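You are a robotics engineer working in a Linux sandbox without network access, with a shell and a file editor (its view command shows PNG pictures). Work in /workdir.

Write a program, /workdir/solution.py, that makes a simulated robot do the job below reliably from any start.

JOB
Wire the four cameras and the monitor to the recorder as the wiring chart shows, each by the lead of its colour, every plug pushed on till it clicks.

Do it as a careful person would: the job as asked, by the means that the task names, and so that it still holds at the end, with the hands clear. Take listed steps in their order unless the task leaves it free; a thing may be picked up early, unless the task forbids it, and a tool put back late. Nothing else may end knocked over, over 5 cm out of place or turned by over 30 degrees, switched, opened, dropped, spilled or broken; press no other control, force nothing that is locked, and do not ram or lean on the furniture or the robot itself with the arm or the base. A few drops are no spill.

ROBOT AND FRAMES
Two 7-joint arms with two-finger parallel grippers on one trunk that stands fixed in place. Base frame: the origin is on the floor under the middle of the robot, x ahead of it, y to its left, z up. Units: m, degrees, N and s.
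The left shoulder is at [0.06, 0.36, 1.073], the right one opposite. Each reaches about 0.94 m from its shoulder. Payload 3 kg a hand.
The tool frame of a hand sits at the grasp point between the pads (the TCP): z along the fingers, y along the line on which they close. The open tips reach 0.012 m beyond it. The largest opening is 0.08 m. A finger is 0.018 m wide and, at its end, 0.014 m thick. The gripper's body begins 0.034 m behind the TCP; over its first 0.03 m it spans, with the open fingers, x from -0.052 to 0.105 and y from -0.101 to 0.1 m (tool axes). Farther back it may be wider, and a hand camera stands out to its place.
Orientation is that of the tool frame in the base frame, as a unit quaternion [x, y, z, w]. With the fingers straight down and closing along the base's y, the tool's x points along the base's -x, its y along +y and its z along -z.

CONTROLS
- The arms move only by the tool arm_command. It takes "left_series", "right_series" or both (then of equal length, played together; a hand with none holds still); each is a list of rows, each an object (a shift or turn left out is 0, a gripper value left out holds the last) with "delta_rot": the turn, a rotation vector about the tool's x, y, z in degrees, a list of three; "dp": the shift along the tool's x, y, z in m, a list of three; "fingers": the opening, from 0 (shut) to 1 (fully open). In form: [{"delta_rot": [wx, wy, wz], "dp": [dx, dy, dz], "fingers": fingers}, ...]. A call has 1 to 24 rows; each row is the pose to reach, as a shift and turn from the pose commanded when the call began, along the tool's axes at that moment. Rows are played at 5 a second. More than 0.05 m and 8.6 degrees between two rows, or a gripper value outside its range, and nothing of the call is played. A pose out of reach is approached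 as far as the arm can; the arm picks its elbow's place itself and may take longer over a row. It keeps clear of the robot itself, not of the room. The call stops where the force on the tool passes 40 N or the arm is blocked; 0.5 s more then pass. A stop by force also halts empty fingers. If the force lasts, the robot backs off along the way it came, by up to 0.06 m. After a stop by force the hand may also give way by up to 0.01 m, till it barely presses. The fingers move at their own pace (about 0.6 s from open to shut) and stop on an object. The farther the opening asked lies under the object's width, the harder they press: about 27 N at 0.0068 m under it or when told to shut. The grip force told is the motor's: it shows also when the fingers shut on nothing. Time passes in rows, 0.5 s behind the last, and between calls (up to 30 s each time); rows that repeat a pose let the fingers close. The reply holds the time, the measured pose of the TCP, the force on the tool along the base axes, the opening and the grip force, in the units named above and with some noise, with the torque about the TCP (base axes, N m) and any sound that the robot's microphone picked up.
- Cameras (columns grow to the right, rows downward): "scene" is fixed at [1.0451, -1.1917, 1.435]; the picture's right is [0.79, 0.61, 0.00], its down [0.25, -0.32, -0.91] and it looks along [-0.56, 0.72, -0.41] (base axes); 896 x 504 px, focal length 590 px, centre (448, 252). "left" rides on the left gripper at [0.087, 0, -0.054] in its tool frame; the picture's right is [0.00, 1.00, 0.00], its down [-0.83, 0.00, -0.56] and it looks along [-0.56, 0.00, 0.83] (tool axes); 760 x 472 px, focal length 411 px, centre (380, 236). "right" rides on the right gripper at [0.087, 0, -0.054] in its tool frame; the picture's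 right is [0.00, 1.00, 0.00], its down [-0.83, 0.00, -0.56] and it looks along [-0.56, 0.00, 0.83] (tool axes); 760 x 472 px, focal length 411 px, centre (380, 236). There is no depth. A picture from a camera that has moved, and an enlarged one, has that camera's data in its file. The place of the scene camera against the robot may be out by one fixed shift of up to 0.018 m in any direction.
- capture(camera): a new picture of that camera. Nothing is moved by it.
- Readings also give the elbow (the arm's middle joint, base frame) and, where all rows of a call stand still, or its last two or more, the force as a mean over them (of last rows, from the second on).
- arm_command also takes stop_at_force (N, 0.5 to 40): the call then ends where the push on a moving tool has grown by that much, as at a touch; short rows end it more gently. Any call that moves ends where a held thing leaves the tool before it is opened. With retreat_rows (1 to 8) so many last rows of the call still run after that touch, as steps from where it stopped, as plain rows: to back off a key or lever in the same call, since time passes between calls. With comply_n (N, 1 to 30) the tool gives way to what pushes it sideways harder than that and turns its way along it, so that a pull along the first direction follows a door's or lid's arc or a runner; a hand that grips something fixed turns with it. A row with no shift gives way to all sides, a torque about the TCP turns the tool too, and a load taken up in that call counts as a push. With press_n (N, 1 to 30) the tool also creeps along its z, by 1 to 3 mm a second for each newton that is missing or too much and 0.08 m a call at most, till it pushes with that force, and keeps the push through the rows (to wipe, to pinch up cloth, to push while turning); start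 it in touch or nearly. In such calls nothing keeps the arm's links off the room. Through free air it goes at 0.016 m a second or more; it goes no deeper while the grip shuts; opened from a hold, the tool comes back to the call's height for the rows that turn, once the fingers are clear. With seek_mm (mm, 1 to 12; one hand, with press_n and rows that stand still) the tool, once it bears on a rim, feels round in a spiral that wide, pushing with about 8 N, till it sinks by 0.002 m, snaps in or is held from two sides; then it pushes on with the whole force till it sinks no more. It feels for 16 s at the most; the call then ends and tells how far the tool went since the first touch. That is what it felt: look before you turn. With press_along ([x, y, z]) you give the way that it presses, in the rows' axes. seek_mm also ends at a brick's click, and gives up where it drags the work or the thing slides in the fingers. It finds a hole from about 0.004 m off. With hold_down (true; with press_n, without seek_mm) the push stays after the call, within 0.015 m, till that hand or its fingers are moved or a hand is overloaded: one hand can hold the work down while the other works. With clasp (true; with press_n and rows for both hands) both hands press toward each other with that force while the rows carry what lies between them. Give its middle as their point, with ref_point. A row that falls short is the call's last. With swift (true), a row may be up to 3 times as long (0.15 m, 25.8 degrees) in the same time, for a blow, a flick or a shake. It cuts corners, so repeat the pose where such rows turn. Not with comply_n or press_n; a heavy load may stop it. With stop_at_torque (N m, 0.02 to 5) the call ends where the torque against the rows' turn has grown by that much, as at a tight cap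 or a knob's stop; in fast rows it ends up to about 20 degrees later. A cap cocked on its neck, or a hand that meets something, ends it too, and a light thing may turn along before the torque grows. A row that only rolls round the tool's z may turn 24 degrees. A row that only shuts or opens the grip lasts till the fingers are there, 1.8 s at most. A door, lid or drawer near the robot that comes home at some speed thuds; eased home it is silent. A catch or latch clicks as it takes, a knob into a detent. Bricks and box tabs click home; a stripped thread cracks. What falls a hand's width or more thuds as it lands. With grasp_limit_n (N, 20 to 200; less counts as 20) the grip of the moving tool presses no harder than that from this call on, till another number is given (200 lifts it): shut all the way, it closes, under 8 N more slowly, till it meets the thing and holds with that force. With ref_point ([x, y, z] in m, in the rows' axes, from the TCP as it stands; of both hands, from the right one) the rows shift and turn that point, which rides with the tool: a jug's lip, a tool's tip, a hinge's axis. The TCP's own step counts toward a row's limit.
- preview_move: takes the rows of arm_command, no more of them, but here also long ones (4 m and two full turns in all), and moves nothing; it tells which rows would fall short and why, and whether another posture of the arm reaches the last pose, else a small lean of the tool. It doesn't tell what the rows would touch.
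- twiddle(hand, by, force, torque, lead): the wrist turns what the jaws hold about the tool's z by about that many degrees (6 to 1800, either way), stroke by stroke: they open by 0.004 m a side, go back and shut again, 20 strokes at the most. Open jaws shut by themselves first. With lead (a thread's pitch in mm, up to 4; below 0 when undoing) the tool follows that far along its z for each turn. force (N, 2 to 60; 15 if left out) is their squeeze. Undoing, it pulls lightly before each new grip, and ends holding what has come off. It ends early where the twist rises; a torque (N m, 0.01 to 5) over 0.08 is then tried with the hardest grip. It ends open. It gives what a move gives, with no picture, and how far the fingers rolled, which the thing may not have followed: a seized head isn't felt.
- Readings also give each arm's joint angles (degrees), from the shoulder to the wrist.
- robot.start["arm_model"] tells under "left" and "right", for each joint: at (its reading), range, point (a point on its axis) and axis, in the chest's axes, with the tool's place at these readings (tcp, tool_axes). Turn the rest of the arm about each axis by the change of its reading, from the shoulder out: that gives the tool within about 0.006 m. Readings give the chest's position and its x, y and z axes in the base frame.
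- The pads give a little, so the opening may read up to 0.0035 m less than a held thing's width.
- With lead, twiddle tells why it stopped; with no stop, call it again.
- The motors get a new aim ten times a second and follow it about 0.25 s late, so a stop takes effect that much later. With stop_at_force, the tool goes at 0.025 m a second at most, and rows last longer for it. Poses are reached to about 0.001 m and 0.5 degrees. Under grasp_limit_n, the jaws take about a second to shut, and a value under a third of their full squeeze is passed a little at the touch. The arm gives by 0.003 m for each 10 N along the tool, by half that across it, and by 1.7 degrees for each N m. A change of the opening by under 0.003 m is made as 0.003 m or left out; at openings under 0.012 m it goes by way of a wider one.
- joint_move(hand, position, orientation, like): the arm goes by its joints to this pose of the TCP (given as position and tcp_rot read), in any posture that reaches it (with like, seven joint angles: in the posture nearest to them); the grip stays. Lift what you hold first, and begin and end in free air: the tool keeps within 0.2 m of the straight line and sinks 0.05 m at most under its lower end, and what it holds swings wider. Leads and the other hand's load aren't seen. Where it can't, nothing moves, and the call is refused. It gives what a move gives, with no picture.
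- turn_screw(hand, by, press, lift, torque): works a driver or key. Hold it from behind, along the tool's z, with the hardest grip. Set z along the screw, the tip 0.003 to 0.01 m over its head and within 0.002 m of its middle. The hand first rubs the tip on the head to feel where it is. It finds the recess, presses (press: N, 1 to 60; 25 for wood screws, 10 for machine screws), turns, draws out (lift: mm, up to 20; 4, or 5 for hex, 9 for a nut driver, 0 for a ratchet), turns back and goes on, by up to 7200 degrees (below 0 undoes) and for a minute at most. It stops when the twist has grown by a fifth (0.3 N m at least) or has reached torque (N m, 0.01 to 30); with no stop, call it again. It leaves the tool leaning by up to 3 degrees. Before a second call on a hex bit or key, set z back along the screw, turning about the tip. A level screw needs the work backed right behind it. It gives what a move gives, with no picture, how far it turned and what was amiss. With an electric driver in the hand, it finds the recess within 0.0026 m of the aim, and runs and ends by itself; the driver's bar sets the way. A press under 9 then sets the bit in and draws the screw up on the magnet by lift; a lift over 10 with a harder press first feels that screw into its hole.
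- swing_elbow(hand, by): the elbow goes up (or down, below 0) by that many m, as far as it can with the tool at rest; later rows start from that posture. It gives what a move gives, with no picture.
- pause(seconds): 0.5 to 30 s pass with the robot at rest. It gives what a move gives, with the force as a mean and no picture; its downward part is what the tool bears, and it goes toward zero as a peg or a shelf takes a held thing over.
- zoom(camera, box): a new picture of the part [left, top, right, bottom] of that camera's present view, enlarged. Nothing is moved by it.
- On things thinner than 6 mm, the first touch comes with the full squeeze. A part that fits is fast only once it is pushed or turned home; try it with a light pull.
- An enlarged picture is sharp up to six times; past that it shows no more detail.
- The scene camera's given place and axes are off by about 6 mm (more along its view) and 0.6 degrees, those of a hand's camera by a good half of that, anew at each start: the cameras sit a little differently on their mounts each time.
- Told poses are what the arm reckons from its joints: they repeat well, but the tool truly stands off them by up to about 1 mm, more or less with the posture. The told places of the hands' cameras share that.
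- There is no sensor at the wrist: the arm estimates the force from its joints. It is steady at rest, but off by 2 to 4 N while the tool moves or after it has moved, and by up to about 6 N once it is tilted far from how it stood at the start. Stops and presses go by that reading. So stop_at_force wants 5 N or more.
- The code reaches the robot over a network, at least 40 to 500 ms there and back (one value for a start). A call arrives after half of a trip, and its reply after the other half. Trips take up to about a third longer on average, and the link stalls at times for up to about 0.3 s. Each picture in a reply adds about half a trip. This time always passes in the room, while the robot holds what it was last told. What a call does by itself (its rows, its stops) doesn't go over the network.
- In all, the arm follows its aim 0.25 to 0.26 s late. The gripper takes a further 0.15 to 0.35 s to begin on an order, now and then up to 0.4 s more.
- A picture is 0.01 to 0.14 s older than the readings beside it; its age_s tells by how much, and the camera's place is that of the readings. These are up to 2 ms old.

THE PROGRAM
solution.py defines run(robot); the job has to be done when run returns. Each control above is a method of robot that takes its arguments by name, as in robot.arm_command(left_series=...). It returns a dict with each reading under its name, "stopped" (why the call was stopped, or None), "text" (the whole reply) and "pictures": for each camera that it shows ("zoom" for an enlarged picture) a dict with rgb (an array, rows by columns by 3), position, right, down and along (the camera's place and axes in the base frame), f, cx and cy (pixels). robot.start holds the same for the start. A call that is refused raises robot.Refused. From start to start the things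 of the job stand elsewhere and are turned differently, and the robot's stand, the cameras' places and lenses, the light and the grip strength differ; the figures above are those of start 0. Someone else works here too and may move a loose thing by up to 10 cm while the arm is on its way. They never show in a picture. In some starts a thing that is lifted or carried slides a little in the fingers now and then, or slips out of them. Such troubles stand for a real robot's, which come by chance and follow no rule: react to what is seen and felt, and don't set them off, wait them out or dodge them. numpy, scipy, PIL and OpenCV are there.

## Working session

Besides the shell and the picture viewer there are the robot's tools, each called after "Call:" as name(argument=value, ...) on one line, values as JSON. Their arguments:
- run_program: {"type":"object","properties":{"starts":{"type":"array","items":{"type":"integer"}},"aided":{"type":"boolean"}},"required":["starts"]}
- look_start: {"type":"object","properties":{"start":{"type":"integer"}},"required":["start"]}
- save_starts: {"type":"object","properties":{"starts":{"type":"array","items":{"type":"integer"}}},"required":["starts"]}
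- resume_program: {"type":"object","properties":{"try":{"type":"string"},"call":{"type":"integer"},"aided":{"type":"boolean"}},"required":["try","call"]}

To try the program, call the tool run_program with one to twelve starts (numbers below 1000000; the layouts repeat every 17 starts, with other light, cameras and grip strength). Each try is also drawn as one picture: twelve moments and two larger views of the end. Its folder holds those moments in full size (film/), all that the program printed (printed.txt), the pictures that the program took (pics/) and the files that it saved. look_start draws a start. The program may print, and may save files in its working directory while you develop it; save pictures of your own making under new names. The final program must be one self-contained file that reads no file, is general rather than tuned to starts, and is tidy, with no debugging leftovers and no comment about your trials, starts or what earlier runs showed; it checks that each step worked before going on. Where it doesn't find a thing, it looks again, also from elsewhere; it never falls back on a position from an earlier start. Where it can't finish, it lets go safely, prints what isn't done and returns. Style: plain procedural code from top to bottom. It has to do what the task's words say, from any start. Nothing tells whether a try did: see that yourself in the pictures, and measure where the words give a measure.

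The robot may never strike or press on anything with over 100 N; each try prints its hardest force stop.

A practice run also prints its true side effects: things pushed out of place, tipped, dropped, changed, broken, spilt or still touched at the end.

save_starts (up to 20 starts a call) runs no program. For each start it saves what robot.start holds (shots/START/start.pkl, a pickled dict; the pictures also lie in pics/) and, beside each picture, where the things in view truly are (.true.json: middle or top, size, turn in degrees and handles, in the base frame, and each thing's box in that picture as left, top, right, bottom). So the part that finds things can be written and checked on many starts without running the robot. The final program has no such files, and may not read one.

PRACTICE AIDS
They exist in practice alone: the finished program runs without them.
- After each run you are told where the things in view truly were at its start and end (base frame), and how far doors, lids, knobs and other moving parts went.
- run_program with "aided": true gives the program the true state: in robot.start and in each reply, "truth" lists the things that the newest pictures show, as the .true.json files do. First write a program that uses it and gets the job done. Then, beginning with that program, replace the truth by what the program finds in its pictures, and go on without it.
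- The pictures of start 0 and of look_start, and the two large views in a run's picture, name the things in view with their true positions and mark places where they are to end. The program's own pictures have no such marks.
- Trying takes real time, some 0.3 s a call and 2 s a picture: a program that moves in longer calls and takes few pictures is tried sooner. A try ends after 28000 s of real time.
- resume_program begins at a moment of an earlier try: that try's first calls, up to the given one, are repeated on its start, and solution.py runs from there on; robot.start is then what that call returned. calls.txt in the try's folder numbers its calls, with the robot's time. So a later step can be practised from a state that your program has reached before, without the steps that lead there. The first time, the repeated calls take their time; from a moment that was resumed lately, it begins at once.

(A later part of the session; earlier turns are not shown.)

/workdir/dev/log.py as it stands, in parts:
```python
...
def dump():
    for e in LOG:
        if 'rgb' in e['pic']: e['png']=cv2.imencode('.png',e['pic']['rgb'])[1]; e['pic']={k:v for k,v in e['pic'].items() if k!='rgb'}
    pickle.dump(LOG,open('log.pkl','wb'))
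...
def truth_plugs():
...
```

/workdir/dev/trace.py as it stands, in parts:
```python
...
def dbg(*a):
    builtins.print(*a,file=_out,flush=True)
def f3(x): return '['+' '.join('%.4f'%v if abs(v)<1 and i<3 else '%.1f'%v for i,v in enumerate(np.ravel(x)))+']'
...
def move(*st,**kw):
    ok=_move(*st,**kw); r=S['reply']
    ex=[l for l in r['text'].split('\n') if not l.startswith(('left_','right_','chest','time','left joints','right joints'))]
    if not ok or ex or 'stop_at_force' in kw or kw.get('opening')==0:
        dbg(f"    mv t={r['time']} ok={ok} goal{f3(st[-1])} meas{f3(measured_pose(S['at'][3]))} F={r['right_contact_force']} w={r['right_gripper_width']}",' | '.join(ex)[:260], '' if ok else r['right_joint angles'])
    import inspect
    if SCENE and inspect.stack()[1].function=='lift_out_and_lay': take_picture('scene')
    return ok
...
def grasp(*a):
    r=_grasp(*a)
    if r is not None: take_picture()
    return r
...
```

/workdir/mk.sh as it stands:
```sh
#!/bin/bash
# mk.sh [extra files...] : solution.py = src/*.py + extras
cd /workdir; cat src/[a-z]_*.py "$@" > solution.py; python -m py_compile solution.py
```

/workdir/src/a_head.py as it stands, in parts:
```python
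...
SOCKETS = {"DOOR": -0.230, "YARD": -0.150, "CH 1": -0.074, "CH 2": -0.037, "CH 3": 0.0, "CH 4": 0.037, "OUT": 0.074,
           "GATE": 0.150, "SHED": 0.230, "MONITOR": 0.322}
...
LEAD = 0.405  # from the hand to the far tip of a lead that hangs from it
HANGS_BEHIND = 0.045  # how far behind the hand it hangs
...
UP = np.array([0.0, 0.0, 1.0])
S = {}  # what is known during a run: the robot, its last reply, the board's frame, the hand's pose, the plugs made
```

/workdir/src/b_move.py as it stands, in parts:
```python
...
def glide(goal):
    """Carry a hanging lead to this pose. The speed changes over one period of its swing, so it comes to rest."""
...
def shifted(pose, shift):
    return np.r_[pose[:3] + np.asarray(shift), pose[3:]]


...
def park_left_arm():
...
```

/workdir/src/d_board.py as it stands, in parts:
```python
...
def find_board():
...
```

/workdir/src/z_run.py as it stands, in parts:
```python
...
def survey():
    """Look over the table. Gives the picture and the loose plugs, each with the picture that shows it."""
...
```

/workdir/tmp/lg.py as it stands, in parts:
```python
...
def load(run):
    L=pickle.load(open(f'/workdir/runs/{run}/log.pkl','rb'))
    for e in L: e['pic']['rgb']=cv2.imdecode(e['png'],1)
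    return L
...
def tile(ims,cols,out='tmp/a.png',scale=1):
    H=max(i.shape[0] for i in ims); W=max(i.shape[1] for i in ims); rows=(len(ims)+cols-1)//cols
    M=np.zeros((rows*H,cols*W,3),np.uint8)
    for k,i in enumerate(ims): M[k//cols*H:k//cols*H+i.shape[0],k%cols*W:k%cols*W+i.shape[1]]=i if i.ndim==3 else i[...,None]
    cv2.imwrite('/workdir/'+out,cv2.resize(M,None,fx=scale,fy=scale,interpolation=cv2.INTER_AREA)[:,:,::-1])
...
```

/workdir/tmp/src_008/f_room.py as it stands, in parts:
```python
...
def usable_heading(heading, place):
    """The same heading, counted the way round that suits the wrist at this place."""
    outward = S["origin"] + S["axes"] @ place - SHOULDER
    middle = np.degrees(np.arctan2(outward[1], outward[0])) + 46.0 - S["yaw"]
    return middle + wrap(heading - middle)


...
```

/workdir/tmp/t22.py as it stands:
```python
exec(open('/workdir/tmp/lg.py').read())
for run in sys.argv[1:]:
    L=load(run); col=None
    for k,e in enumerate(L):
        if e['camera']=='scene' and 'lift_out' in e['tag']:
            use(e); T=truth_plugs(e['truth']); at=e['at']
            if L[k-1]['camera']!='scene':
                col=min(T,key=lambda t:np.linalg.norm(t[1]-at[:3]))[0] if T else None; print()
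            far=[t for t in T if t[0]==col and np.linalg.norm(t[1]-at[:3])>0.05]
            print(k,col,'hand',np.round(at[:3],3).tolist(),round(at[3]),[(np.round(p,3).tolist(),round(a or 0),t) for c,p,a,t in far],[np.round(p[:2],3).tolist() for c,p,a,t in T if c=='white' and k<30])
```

View /workdir/tmp/a.png

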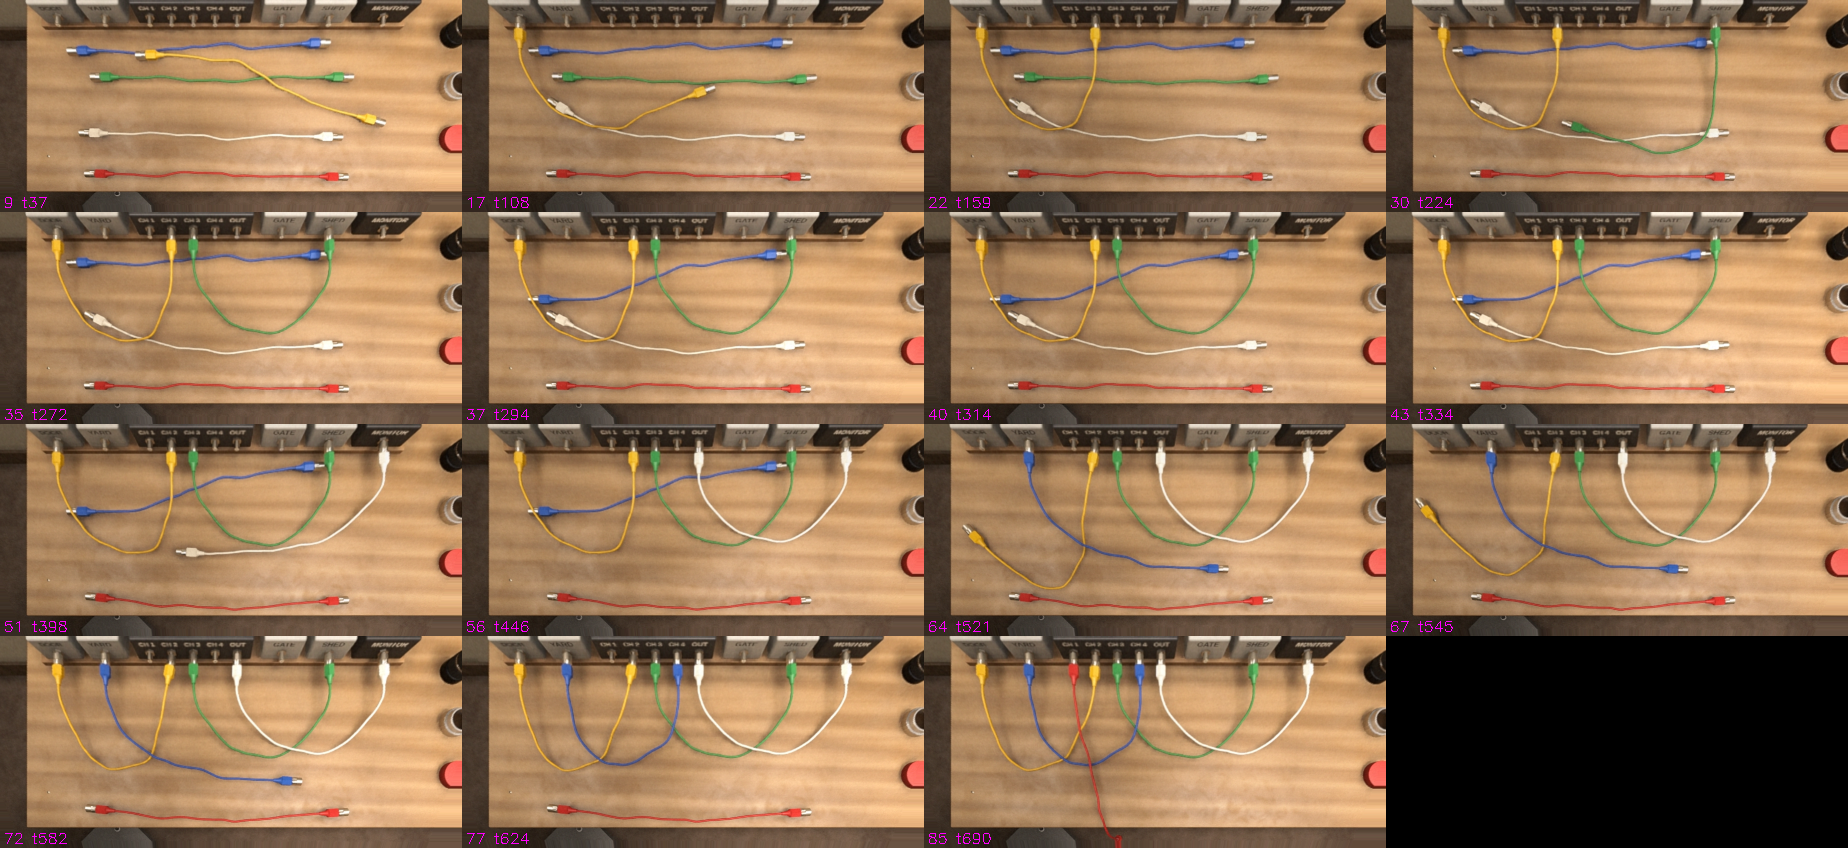

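```bash
cd /workdir && sed -i "s/,\[np.round(p\[:2\],3).tolist() for c,p,a,t in T if c=='white' and k<30\])/)/" tmp/t22.py && python tmp/t22.py 010_start23 010_start28 | grep -v '^$'; cat > tmp/t23.py <<'E'
exec(open('/workdir/tmp/lg.py').read())
L=load('010_start28')
tile([L[k]['pic']['rgb'][60:504,380:896] for k in (81,82,83)]+[L[k]['pic']['rgb'] for k in (84,85,86)],3,scale=0.8)
E
python tmp/t23.py
```

```text
15 blue hand [-0.22, -0.13, 0.3] 200 [([0.004, -0.076, 0.008], 11, 90)]
16 blue hand [-0.22, -0.13, 0.445] 200 [([-0.158, -0.109, 0.06], 79, 1)]
17 blue hand [-0.15, -0.09, 0.33] 173 [([0.076, -0.058, 0.015], 22, 69)]
30 green hand [-0.24, -0.15, 0.3] 178 [([0.041, -0.156, 0.015], 2, 69)]
31 green hand [-0.24, -0.15, 0.445] 178 [([-0.16, -0.171, 0.062], -135, 2)]
32 green hand [0.23, -0.09, 0.275] 6 [([-0.048, -0.104, 0.009], -177, 85)]
43 yellow hand [0.28, -0.17, 0.3] 0 [([0.02, -0.184, 0.011], -170, 80)]
44 yellow hand [0.28, -0.17, 0.445] 0 [([0.216, -0.171, 0.06], -90, 2)]
45 yellow hand [-0.23, -0.09, 0.188] 175 [([0.122, -0.133, 0.008], -6, 90)]
56 white hand [-0.16, -0.19, 0.3] 182 [([0.091, -0.188, 0.01], -2, 83)]
57 white hand [-0.16, -0.19, 0.445] 182 [([-0.092, -0.184, 0.059], 180, 2)]
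58 white hand [0.074, -0.09, 0.319] 159 [([0.318, -0.153, 0.015], -17, 71)]
69 red hand [-0.04, -0.19, 0.3] 184 [([0.17, -0.198, 0.008], -8, 90)]
70 red hand [-0.04, -0.19, 0.445] 184 [([0.069, -0.144, 0.068], 45, 8)]
71 red hand [-0.074, -0.09, 0.154] 163 [([0.303, -0.117, 0.008], 2, 87)]
13 yellow hand [0.3, -0.15, 0.3] -15 [([0.035, -0.081, 0.015], 164, 70)]
14 yellow hand [0.3, -0.15, 0.445] -15 [([0.232, -0.122, 0.061], 45, 2)]
15 yellow hand [-0.23, -0.09, 0.248] 171 [([0.071, -0.111, 0.008], 6, 90)]
26 green hand [0.24, -0.13, 0.3] 5 [([0.043, -0.113, 0.008], 167, 90)]
27 green hand [0.24, -0.13, 0.445] 5 [([0.176, -0.117, 0.061], 45, 4)]
28 green hand [0.23, -0.09, 0.327] 12 [([-0.007, -0.159, 0.017], -173, 64)]
47 white hand [0.22, -0.17, 0.3] 3 [([-0.068, -0.148, 0.019], 169, 59)]
48 white hand [0.22, -0.17, 0.445] 3 [([0.118, -0.172, 0.071], 135, 3)]
49 white hand [0.322, -0.09, 0.243] 12 [([0.002, -0.151, 0.025], 135, 2)]
60 blue hand [-0.18, -0.13, 0.3] 199 [([0.028, -0.037, 0.008], 19, 89)]
61 blue hand [-0.18, -0.13, 0.445] 199 [([-0.13, -0.093, 0.06], 162, 3)]
62 blue hand [-0.15, -0.09, 0.189] 161 [([0.174, -0.199, 0.008], -27, 90)]
81 red hand [-0.16, -0.19, 0.3] 174 [([0.06, -0.221, 0.008], -11, 90)]
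82 red hand [-0.16, -0.19, 0.445] 174 [([-0.078, -0.213, 0.061], -135, 2)]
83 red hand [-0.074, -0.09, 0.154] 163 [([0.055, -0.306, -0.129], -18, 11)]Traceback (most recent call last):
  File "/workdir/tmp/t23.py", line 3, in <module>
    tile([L[k]['pic']['rgb'][60:504,380:896] for k in (81,82,83)]+[L[k]['pic']['rgb'] for k in (84,85,86)],3,scale=0.8)
                                                                   ~^^^
IndexError: list index out of range
```

View /workdir/tmp/a.png

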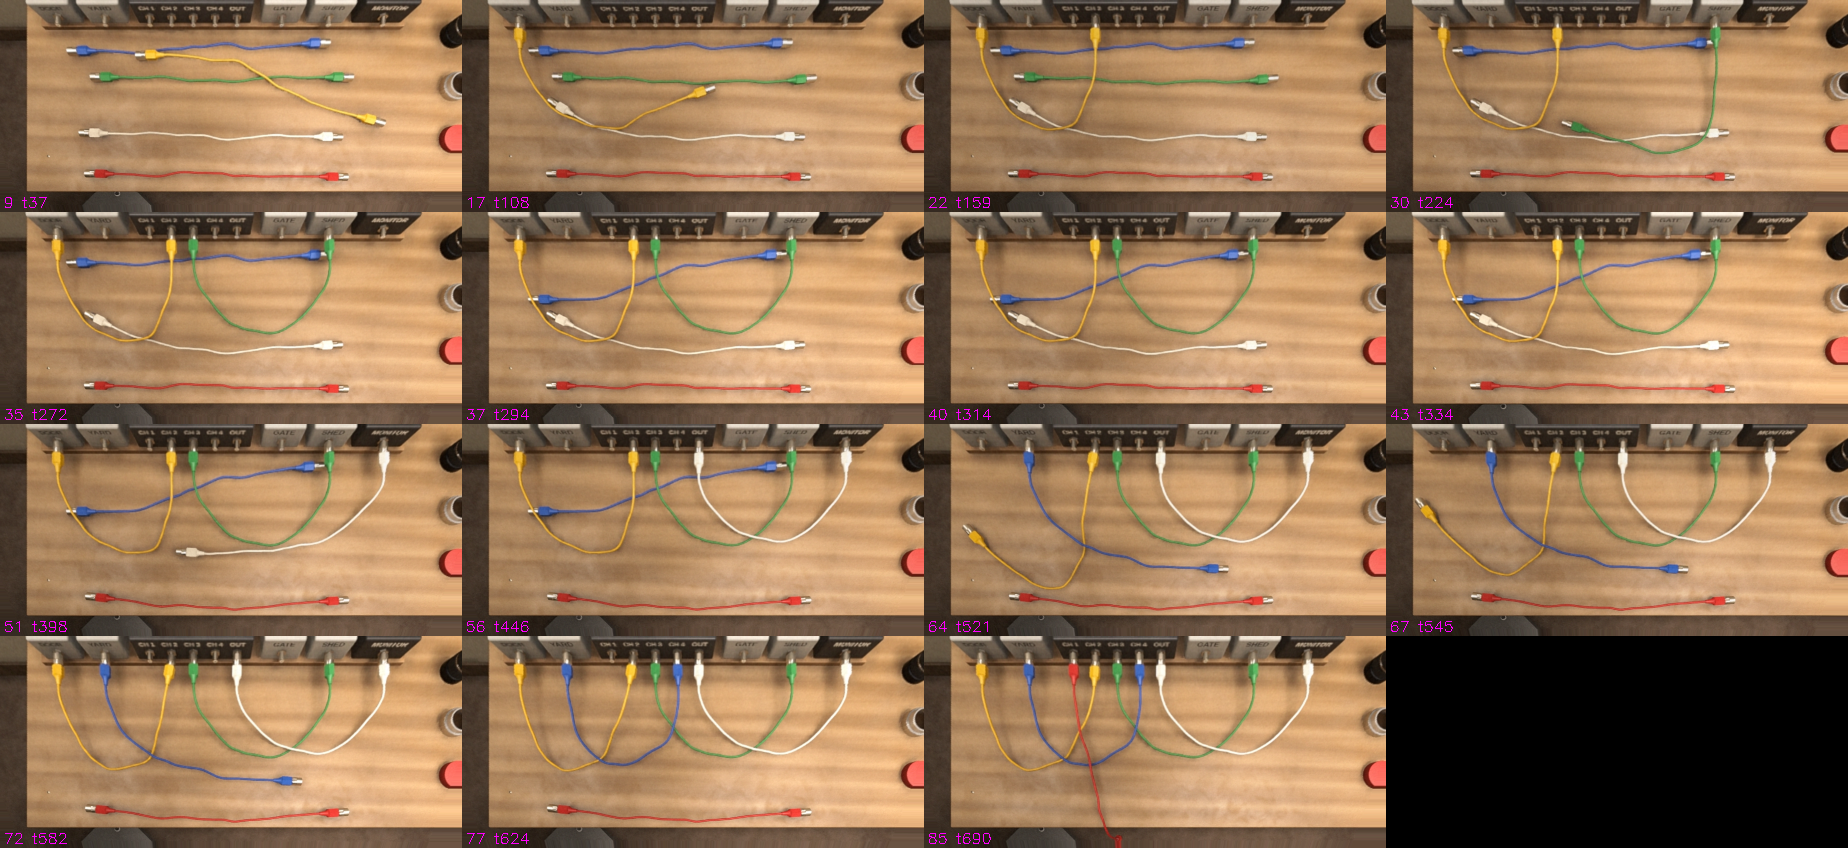

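```bash
cd /workdir && cat > dev/e4.py <<'E'

def far(colour,n=1,tag=''):
    out=[]
    for i in range(n):
        r=S['robot'].capture(camera='scene'); S['truth']=r.get('truth')
        T=[t for t in truth_plugs() if t[0]==colour and np.linalg.norm(t[1]-S['at'][:3])>0.05]
        out.append(' '.join('(%.3f %.3f %.3f|%d)'%(*t[1],t[3]) for t in T))
    dbg('  far',tag,f3(S['at'][:4]),*out)
def run(robot):
    S.update(robot=robot, reply=robot.start, made={}, failed=[])
    park_left_arm(); find_board()
    view,plugs=survey()
    plug=min([p for p in plugs if p['colour']=='red'],key=lambda p:p['centre'][0])
    variant=plug['centre'][0]<-0.1
    H=0.445 if variant else 0.395
    held=grasp(plug,'CH 1',180)
    for socket,T in (('CH 1',(0.32,-0.17)),('SHED',(-0.15,-0.15)),('DOOR',(0.16,-0.15)),('GATE',(-0.2,-0.17)),('CH 1',(0.32,-0.17))):
        top=np.r_[np.clip(S['at'][0],-0.2,0.3),-0.15,H,S['at'][3],10,0]
        hs=np.r_[0.31:0.375:0.01, 0.376:0.392:0.003, 0.393:0.418:0.001, 0.422, 0.43, H] if variant else np.r_[0.31:0.375:0.01,0.38,0.385,0.39,H]
        move(np.r_[top[:2],0.2,top[3:]],np.r_[top[:2],0.3,top[3:]],step=0.022)
        move(*[np.r_[top[:2],h,top[3:]] for h in hs]); far('red',4 if variant else 1,'top')
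        T=np.r_[T,0]; goal=np.array([SOCKETS[socket],-0.09,0]); span=np.linalg.norm(goal-T)-0.045; d=(goal-T)/(span+0.045)
        hd=usable_heading(np.degrees(np.arctan2(d[1],d[0])),goal)
        hang=np.r_[T+HANGS_BEHIND*d+H*UP,hd,10,0]
        ok=glide(hang); far('red',4 if variant else 1,f'glided {ok} T={T[:2]}')
        for runs in ((0.02,0.05,0.08),(0.11,0.15),(0.2,0.25),(0.3,min(span,0.37))):
            move(*[shifted(hang,r*d+UP*(min(H,np.sqrt(LEAD**2-r**2)+0.005)-H)) for r in runs],step=0.02); far('red')
        before=np.array([SOCKETS[socket],-0.065,0.042,90,10,0])
        move(shifted(before,[0,-0.02,0.033]),before,step=0.025); far('red',1,'pre')
        move(shifted(before,[0,-0.03,0.05]))
    survey(); dump()
E
./mk.sh dev/log.py dev/trace.py dev/e4.py
```

```text
(no output)
```

Call:
run_program(starts=[23,28], aided=true)

```text
start 23: the program ran to its end; ended at 162 s after 116 calls; force stops 0; side effects: none; picture: runs/011_start23/film.png
truly, at the start (base frame, m): yellow patch lead middle [0.589, 0.002, 0.743]; yellow patch plug middle [0.441, 0.151, 0.748], turned 31.0 degrees; yellow patch plug middle [0.738, -0.146, 0.748], turned 32.0 degrees; blue patch lead middle [0.585, 0.159, 0.743]; blue patch plug middle [0.432, 0.304, 0.748], turned 32.0 degrees; blue patch plug middle [0.737, 0.015, 0.748], turned 33.0 degrees; red patch lead middle [0.599, -0.096, 0.743]; red patch plug middle [0.456, 0.057, 0.748], turned 31.0 degrees; red patch plug middle [0.742, -0.249, 0.748], turned 11.0 degrees; green patch lead middle [0.509, 0.109, 0.743]; green patch plug middle [0.363, 0.26, 0.748], turned 37.0 degrees; green patch plug middle [0.656, -0.041, 0.748], turned 37.0 degrees; white patch lead middle [0.509,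 -0.004, 0.744]; white patch plug middle [0.346, 0.128, 0.748], turned 29.0 degrees; white patch plug middle [0.676, -0.131, 0.748], turned 23.0 degrees; red cap middle [0.847, -0.291, 0.747], turned 135.0 degrees
truly, at the end (base frame, m): yellow patch lead middle [0.588, 0.001, 0.743]; yellow patch plug middle [0.435, 0.145, 0.748], turned 7.0 degrees; yellow patch plug middle [0.738, -0.146, 0.748], turned 97.0 degrees; blue patch lead middle [0.586, 0.161, 0.743]; blue patch plug middle [0.432, 0.304, 0.748], turned 51.0 degrees; blue patch plug middle [0.737, 0.015, 0.748], turned 60.0 degrees; red patch lead middle [0.564, 0.075, 0.745]; red patch plug middle [0.507, 0.201, 0.749], turned -64.0 degrees; red patch plug middle [0.686, -0.078, 0.749], turned -161.0 degrees; green patch lead middle [0.504, 0.104, 0.743]; green patch plug middle [0.363, 0.259, 0.748], turned 37.0 degrees; green patch plug middle [0.651, -0.047, 0.748], turned 33.0 degrees; white patch lead middle [0.504, 0.006, 0.743]; white patch plug middle [0.338, 0.133, 0.748], turned 34.0 degrees; white patch plug middle [0.676, -0.114, 0.748], turned 57.0 degrees

start 28: the program ran to its end; ended at 240 s after 152 calls; force stops 0; side effects: none; picture: runs/011_start28/film.png
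truly, at the start (base frame, m): yellow patch lead middle [0.711, -0.074, 0.744]; yellow patch plug middle [0.6, 0.099, 0.748], turned 52.0 degrees; yellow patch plug middle [0.798, -0.263, 0.748], turned 9.0 degrees; blue patch lead middle [0.672, 0.048, 0.743]; blue patch plug middle [0.519, 0.191, 0.748], turned 15.0 degrees; blue patch plug middle [0.825, -0.096, 0.748], turned 28.0 degrees; red patch lead middle [0.532, -0.138, 0.743]; red patch plug middle [0.385, 0.012, 0.748], turned 35.0 degrees; red patch plug middle [0.678, -0.289, 0.748], turned 35.0 degrees; green patch lead middle [0.663, -0.021, 0.743]; green patch plug middle [0.515, 0.128, 0.748], turned 30.0 degrees; green patch plug middle [0.811, -0.169, 0.748], turned 38.0 degrees; white patch lead middle [0.575, -0.08, 0.743]; white patch plug middle [0.43, 0.071, 0.748], turned 37.0 degrees; white patch plug middle [0.722, -0.231, 0.748], turned 37.0 degrees
truly, at the end (base frame, m): yellow patch lead middle [0.711, -0.074, 0.744]; yellow patch plug middle [0.6, 0.099, 0.748], turned 53.0 degrees; yellow patch plug middle [0.798, -0.263, 0.748], turned 16.0 degrees; blue patch lead middle [0.672, 0.048, 0.743]; blue patch plug middle [0.519, 0.191, 0.748], turned 15.0 degrees; blue patch plug middle [0.825, -0.096, 0.748], turned 28.0 degrees; red patch lead middle [0.592, -0.099, 0.746]; red patch plug middle [0.545, 0.072, 0.749], turned -46.0 degrees; red patch plug middle [0.746, -0.234, 0.748], turned -125.0 degrees; green patch lead middle [0.663, -0.021, 0.743]; green patch plug middle [0.515, 0.128, 0.748], turned 99.0 degrees; green patch plug middle [0.811, -0.169, 0.748], turned 61.0 degrees; white patch lead middle [0.574, -0.084, 0.743]; white patch plug middle [0.427, 0.067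, 0.748], turned 69.0 degrees; white patch plug middle [0.721, -0.234, 0.748], turned 39.0 degrees
```

```bash
cd /workdir && for r in 28 23; do grep -E "far|ok=False|^      [rygbw]\(" runs/011_start$r/dbg.txt | cut -c1-260; echo; done
```

```text
      r(-0.171,-0.252,180|0.8); r(0.249,-0.257,-0|0.8); y(0.315,-0.154,347|0.9); y(-0.080,-0.038,181|0.9); g(-0.161,-0.077,179|0.7); g(0.258,-0.078,2|0.7); b(-0.202,-0.030,180|0.8); b(0.217,-0.016,4|0.8); w(0.240,-0.185,-0|0.8); w(-0.184,-0.178,178|0.7)
  far top [-0.1590 -0.1500 0.4450 179.4] (-0.092 -0.136 0.060|3) (-0.090 -0.174 0.061|4) (-0.088 -0.153 0.060|0) (-0.091 -0.132 0.060|3)
  far glided True T=[ 0.32 -0.17] [0.2759 -0.1610 0.4450 168.5] (0.335 -0.182 0.056|1) (0.333 -0.174 0.056|1) (0.342 -0.175 0.056|0) (0.342 -0.177 0.056|0)
  far  [0.1975 -0.1451 0.4020 168.5] (0.333 -0.176 0.025|1)
  far  [0.1289 -0.1312 0.3812 168.5] (0.297 -0.182 0.023|42)
  far  [0.0309 -0.1113 0.3236 168.5] (0.277 -0.177 0.015|70)
  far  [-0.0740 -0.0900 0.1962 168.5] (0.264 -0.170 0.008|90)
  far pre [-0.0740 -0.0650 0.0420 90.0] (0.270 -0.169 0.008|90)
  far top [-0.0740 -0.1500 0.4450 90.0] (-0.064 -0.208 0.055|1) (-0.107 -0.243 0.059|8) (-0.047 -0.190 0.056|6) (-0.068 -0.213 0.055|1)
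  far glided True T=[-0.15 -0.15] [-0.1056 -0.1430 0.4450 9.0] (-0.149 -0.140 0.055|4) (-0.186 -0.172 0.057|5) (-0.159 -0.143 0.055|2) (-0.156 -0.146 0.055|2)
  far  [-0.0265 -0.1305 0.4020 9.0] (-0.144 -0.145 0.025|0)
  far  [0.0426 -0.1196 0.3812 9.0] (-0.143 -0.144 0.025|1)
  far  [0.1414 -0.1040 0.3236 9.0] (-0.073 -0.151 0.010|85)
  far  [0.2300 -0.0900 0.2255 9.0] (-0.075 -0.149 0.008|90)
  far pre [0.2300 -0.0650 0.0420 90.0] (-0.118 -0.154 0.008|90)
  far top [0.2300 -0.1500 0.4450 90.0] (0.231 -0.233 0.055|3) (0.223 -0.185 0.054|5) (0.234 -0.228 0.054|3) (0.230 -0.225 0.054|2)
  far glided True T=[ 0.16 -0.15] [0.1155 -0.1432 0.4450 171.3] (0.183 -0.175 0.054|3) (0.175 -0.144 0.053|2) (0.179 -0.150 0.053|1) (0.182 -0.174 0.054|3)
  far  [0.0365 -0.1310 0.4020 171.3] (0.171 -0.162 0.025|1)
  far  [-0.0327 -0.1203 0.3812 171.3] (0.137 -0.149 0.022|49)
  far  [-0.1316 -0.1051 0.3236 171.3] (0.115 -0.146 0.013|76)
  far  [-0.2300 -0.0900 0.2095 171.3] (0.111 -0.147 0.008|90)
  far pre [-0.2300 -0.0650 0.0420 90.0] (0.112 -0.148 0.008|90)
  far top [-0.2000 -0.1500 0.4450 90.0] (-0.227 -0.240 0.056|6) (-0.173 -0.178 0.054|8) (-0.208 -0.224 0.054|3) (-0.220 -0.231 0.055|4)
  far glided True T=[-0.2  -0.17] [-0.1561 -0.1600 0.4450 12.9] (-0.237 -0.196 0.056|6) (-0.204 -0.156 0.053|4) (-0.209 -0.169 0.053|1) (-0.235 -0.192 0.055|5)
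  far  [-0.0781 -0.1421 0.4020 12.9] (-0.220 -0.187 0.026|7)
  far  [-0.0099 -0.1265 0.3812 12.9] (-0.199 -0.165 0.024|41)
  far  [0.0876 -0.1043 0.3236 12.9] (-0.164 -0.160 0.014|73)
  far  [0.1500 -0.0900 0.2608 12.9] (-0.141 -0.159 0.008|90)
  far pre [0.1500 -0.0650 0.0420 90.0] (-0.152 -0.156 0.008|90)
  far top [0.1500 -0.1500 0.4450 90.0] (0.136 -0.211 0.051|2) (0.120 -0.187 0.051|6) (0.175 -0.236 0.053|6) (0.142 -0.214 0.051|1)
  far glided True T=[ 0.32 -0.17] [0.2759 -0.1610 0.4450 168.5] (0.338 -0.188 0.050|1) (0.316 -0.162 0.050|5) (0.354 -0.196 0.051|4) (0.334 -0.187 0.050|1)
  far  [0.1975 -0.1451 0.4020 168.5] (0.330 -0.190 0.025|0)
  far  [0.1289 -0.1312 0.3812 168.5] (0.324 -0.186 0.026|16)
  far  [0.0309 -0.1113 0.3236 168.5] (0.265 -0.172 0.011|80)
  far  [-0.0740 -0.0900 0.1962 168.5] (0.264 -0.173 0.008|90)
  far pre [-0.0740 -0.0650 0.0420 90.0] (0.265 -0.172 0.008|90)
      r(-0.100,-0.096,98|0.9); r(0.258,-0.170,11|0.8); y(0.315,-0.154,346|0.9); y(-0.081,-0.038,181|0.9); g(-0.161,-0.077,179|0.7); g(0.258,-0.078,2|0.7); b(0.217,-0.016,4|0.9); b(-0.202,-0.030,179|0.8); w(0.242,-0.188,358|0.8); w(-0.182,-0.182,178|0.7)

      r(0.365,-0.233,-1|0.8); r(-0.053,-0.219,183|0.8); y(-0.130,-0.164,180|0.9); y(0.289,-0.164,0|0.9); g(0.157,-0.147,0|0.7); g(-0.262,-0.140,178|0.7); b(0.176,-0.050,3|0.8); b(-0.244,-0.061,179|0.8); w(-0.184,-0.246,182|0.7); w(0.237,-0.196,6|0.8)
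  far top [-0.0404 -0.1500 0.3950 184.0] (0.119 -0.171 0.026|20)
  far glided True T=[ 0.32 -0.17] [0.2759 -0.1610 0.3950 168.5] (0.211 -0.170 0.025|32)
  far  [0.1975 -0.1451 0.3950 168.5] (0.211 -0.169 0.025|33)
  far  [0.1289 -0.1312 0.3812 168.5] (0.211 -0.169 0.025|33)
  far  [0.0309 -0.1113 0.3236 168.5] (0.211 -0.169 0.025|34)
  far  [-0.0740 -0.0900 0.1962 168.5] (0.201 -0.144 0.009|96)
  far pre [-0.0740 -0.0650 0.0420 90.0] (0.193 -0.150 0.010|97)
  far top [-0.0740 -0.1500 0.3950 90.0] (0.016 -0.147 0.025|32)
  far glided True T=[-0.15 -0.15] [-0.1056 -0.1430 0.3950 9.0] (-0.135 -0.144 0.024|39)
  far  [-0.0265 -0.1305 0.3950 9.0] (-0.127 -0.141 0.026|21)
  far  [0.0426 -0.1196 0.3812 9.0] (-0.119 -0.137 0.025|0)
  far  [0.1414 -0.1040 0.3236 9.0] (-0.119 -0.137 0.025|0)
  far  [0.2300 -0.0900 0.2255 9.0] (-0.067 -0.119 0.008|90)
  far pre [0.2300 -0.0650 0.0420 90.0] (-0.072 -0.128 0.008|90)
  far top [0.2300 -0.1500 0.3950 90.0] (0.134 -0.151 0.026|25)
  far glided True T=[ 0.16 -0.15] [0.1155 -0.1432 0.3950 171.3] (0.130 -0.152 0.025|32)
  far  [0.0365 -0.1310 0.3950 171.3] (0.112 -0.153 0.026|25)
  far  [-0.0327 -0.1203 0.3812 171.3] (0.096 -0.140 0.022|47)
  far  [-0.1316 -0.1051 0.3236 171.3] (0.086 -0.140 0.012|79)
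  far  [-0.2300 -0.0900 0.2095 171.3] (0.085 -0.137 0.008|90)
  far pre [-0.2300 -0.0650 0.0420 90.0] (0.115 -0.142 0.008|90)
  far top [-0.2000 -0.1500 0.3950 90.0] (-0.110 -0.155 0.025|31)
  far glided True T=[-0.2  -0.17] [-0.1561 -0.1600 0.3950 12.9] (-0.122 -0.153 0.024|36)
  far  [-0.0781 -0.1421 0.3950 12.9] (-0.122 -0.153 0.024|36)
  far  [-0.0099 -0.1265 0.3812 12.9] (-0.120 -0.153 0.025|34)
  far  [0.0876 -0.1043 0.3236 12.9] (-0.120 -0.153 0.024|34)
  far  [0.1500 -0.0900 0.2608 12.9] (-0.120 -0.153 0.025|34)
  far pre [0.1500 -0.0650 0.0420 90.0] (-0.159 -0.141 0.011|81)
  far top [0.1500 -0.1500 0.3950 90.0] (0.059 -0.153 0.025|34)
  far glided True T=[ 0.32 -0.17] [0.2759 -0.1610 0.3950 168.5] (0.214 -0.171 0.025|39)
  far  [0.1975 -0.1451 0.3950 168.5] (0.214 -0.173 0.023|44)
  far  [0.1289 -0.1312 0.3812 168.5] (0.214 -0.173 0.023|44)
  far  [0.0309 -0.1113 0.3236 168.5] (0.216 -0.171 0.021|53)
  far  [-0.0740 -0.0900 0.1962 168.5] (0.203 -0.154 0.010|94)
  far pre [-0.0740 -0.0650 0.0420 90.0] (0.203 -0.155 0.010|98)
      r(-0.119,-0.081,71|0.8); r(0.205,-0.152,343|0.8); y(-0.129,-0.171,181|0.9); y(0.289,-0.163,-1|0.9); g(0.158,-0.154,2|0.7); g(-0.261,-0.141,175|0.7); b(0.176,-0.050,3|0.8); b(-0.244,-0.061,181|0.8); w(0.225,-0.184,9|0.8); w(-0.194,-0.248,182|0.7)
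```

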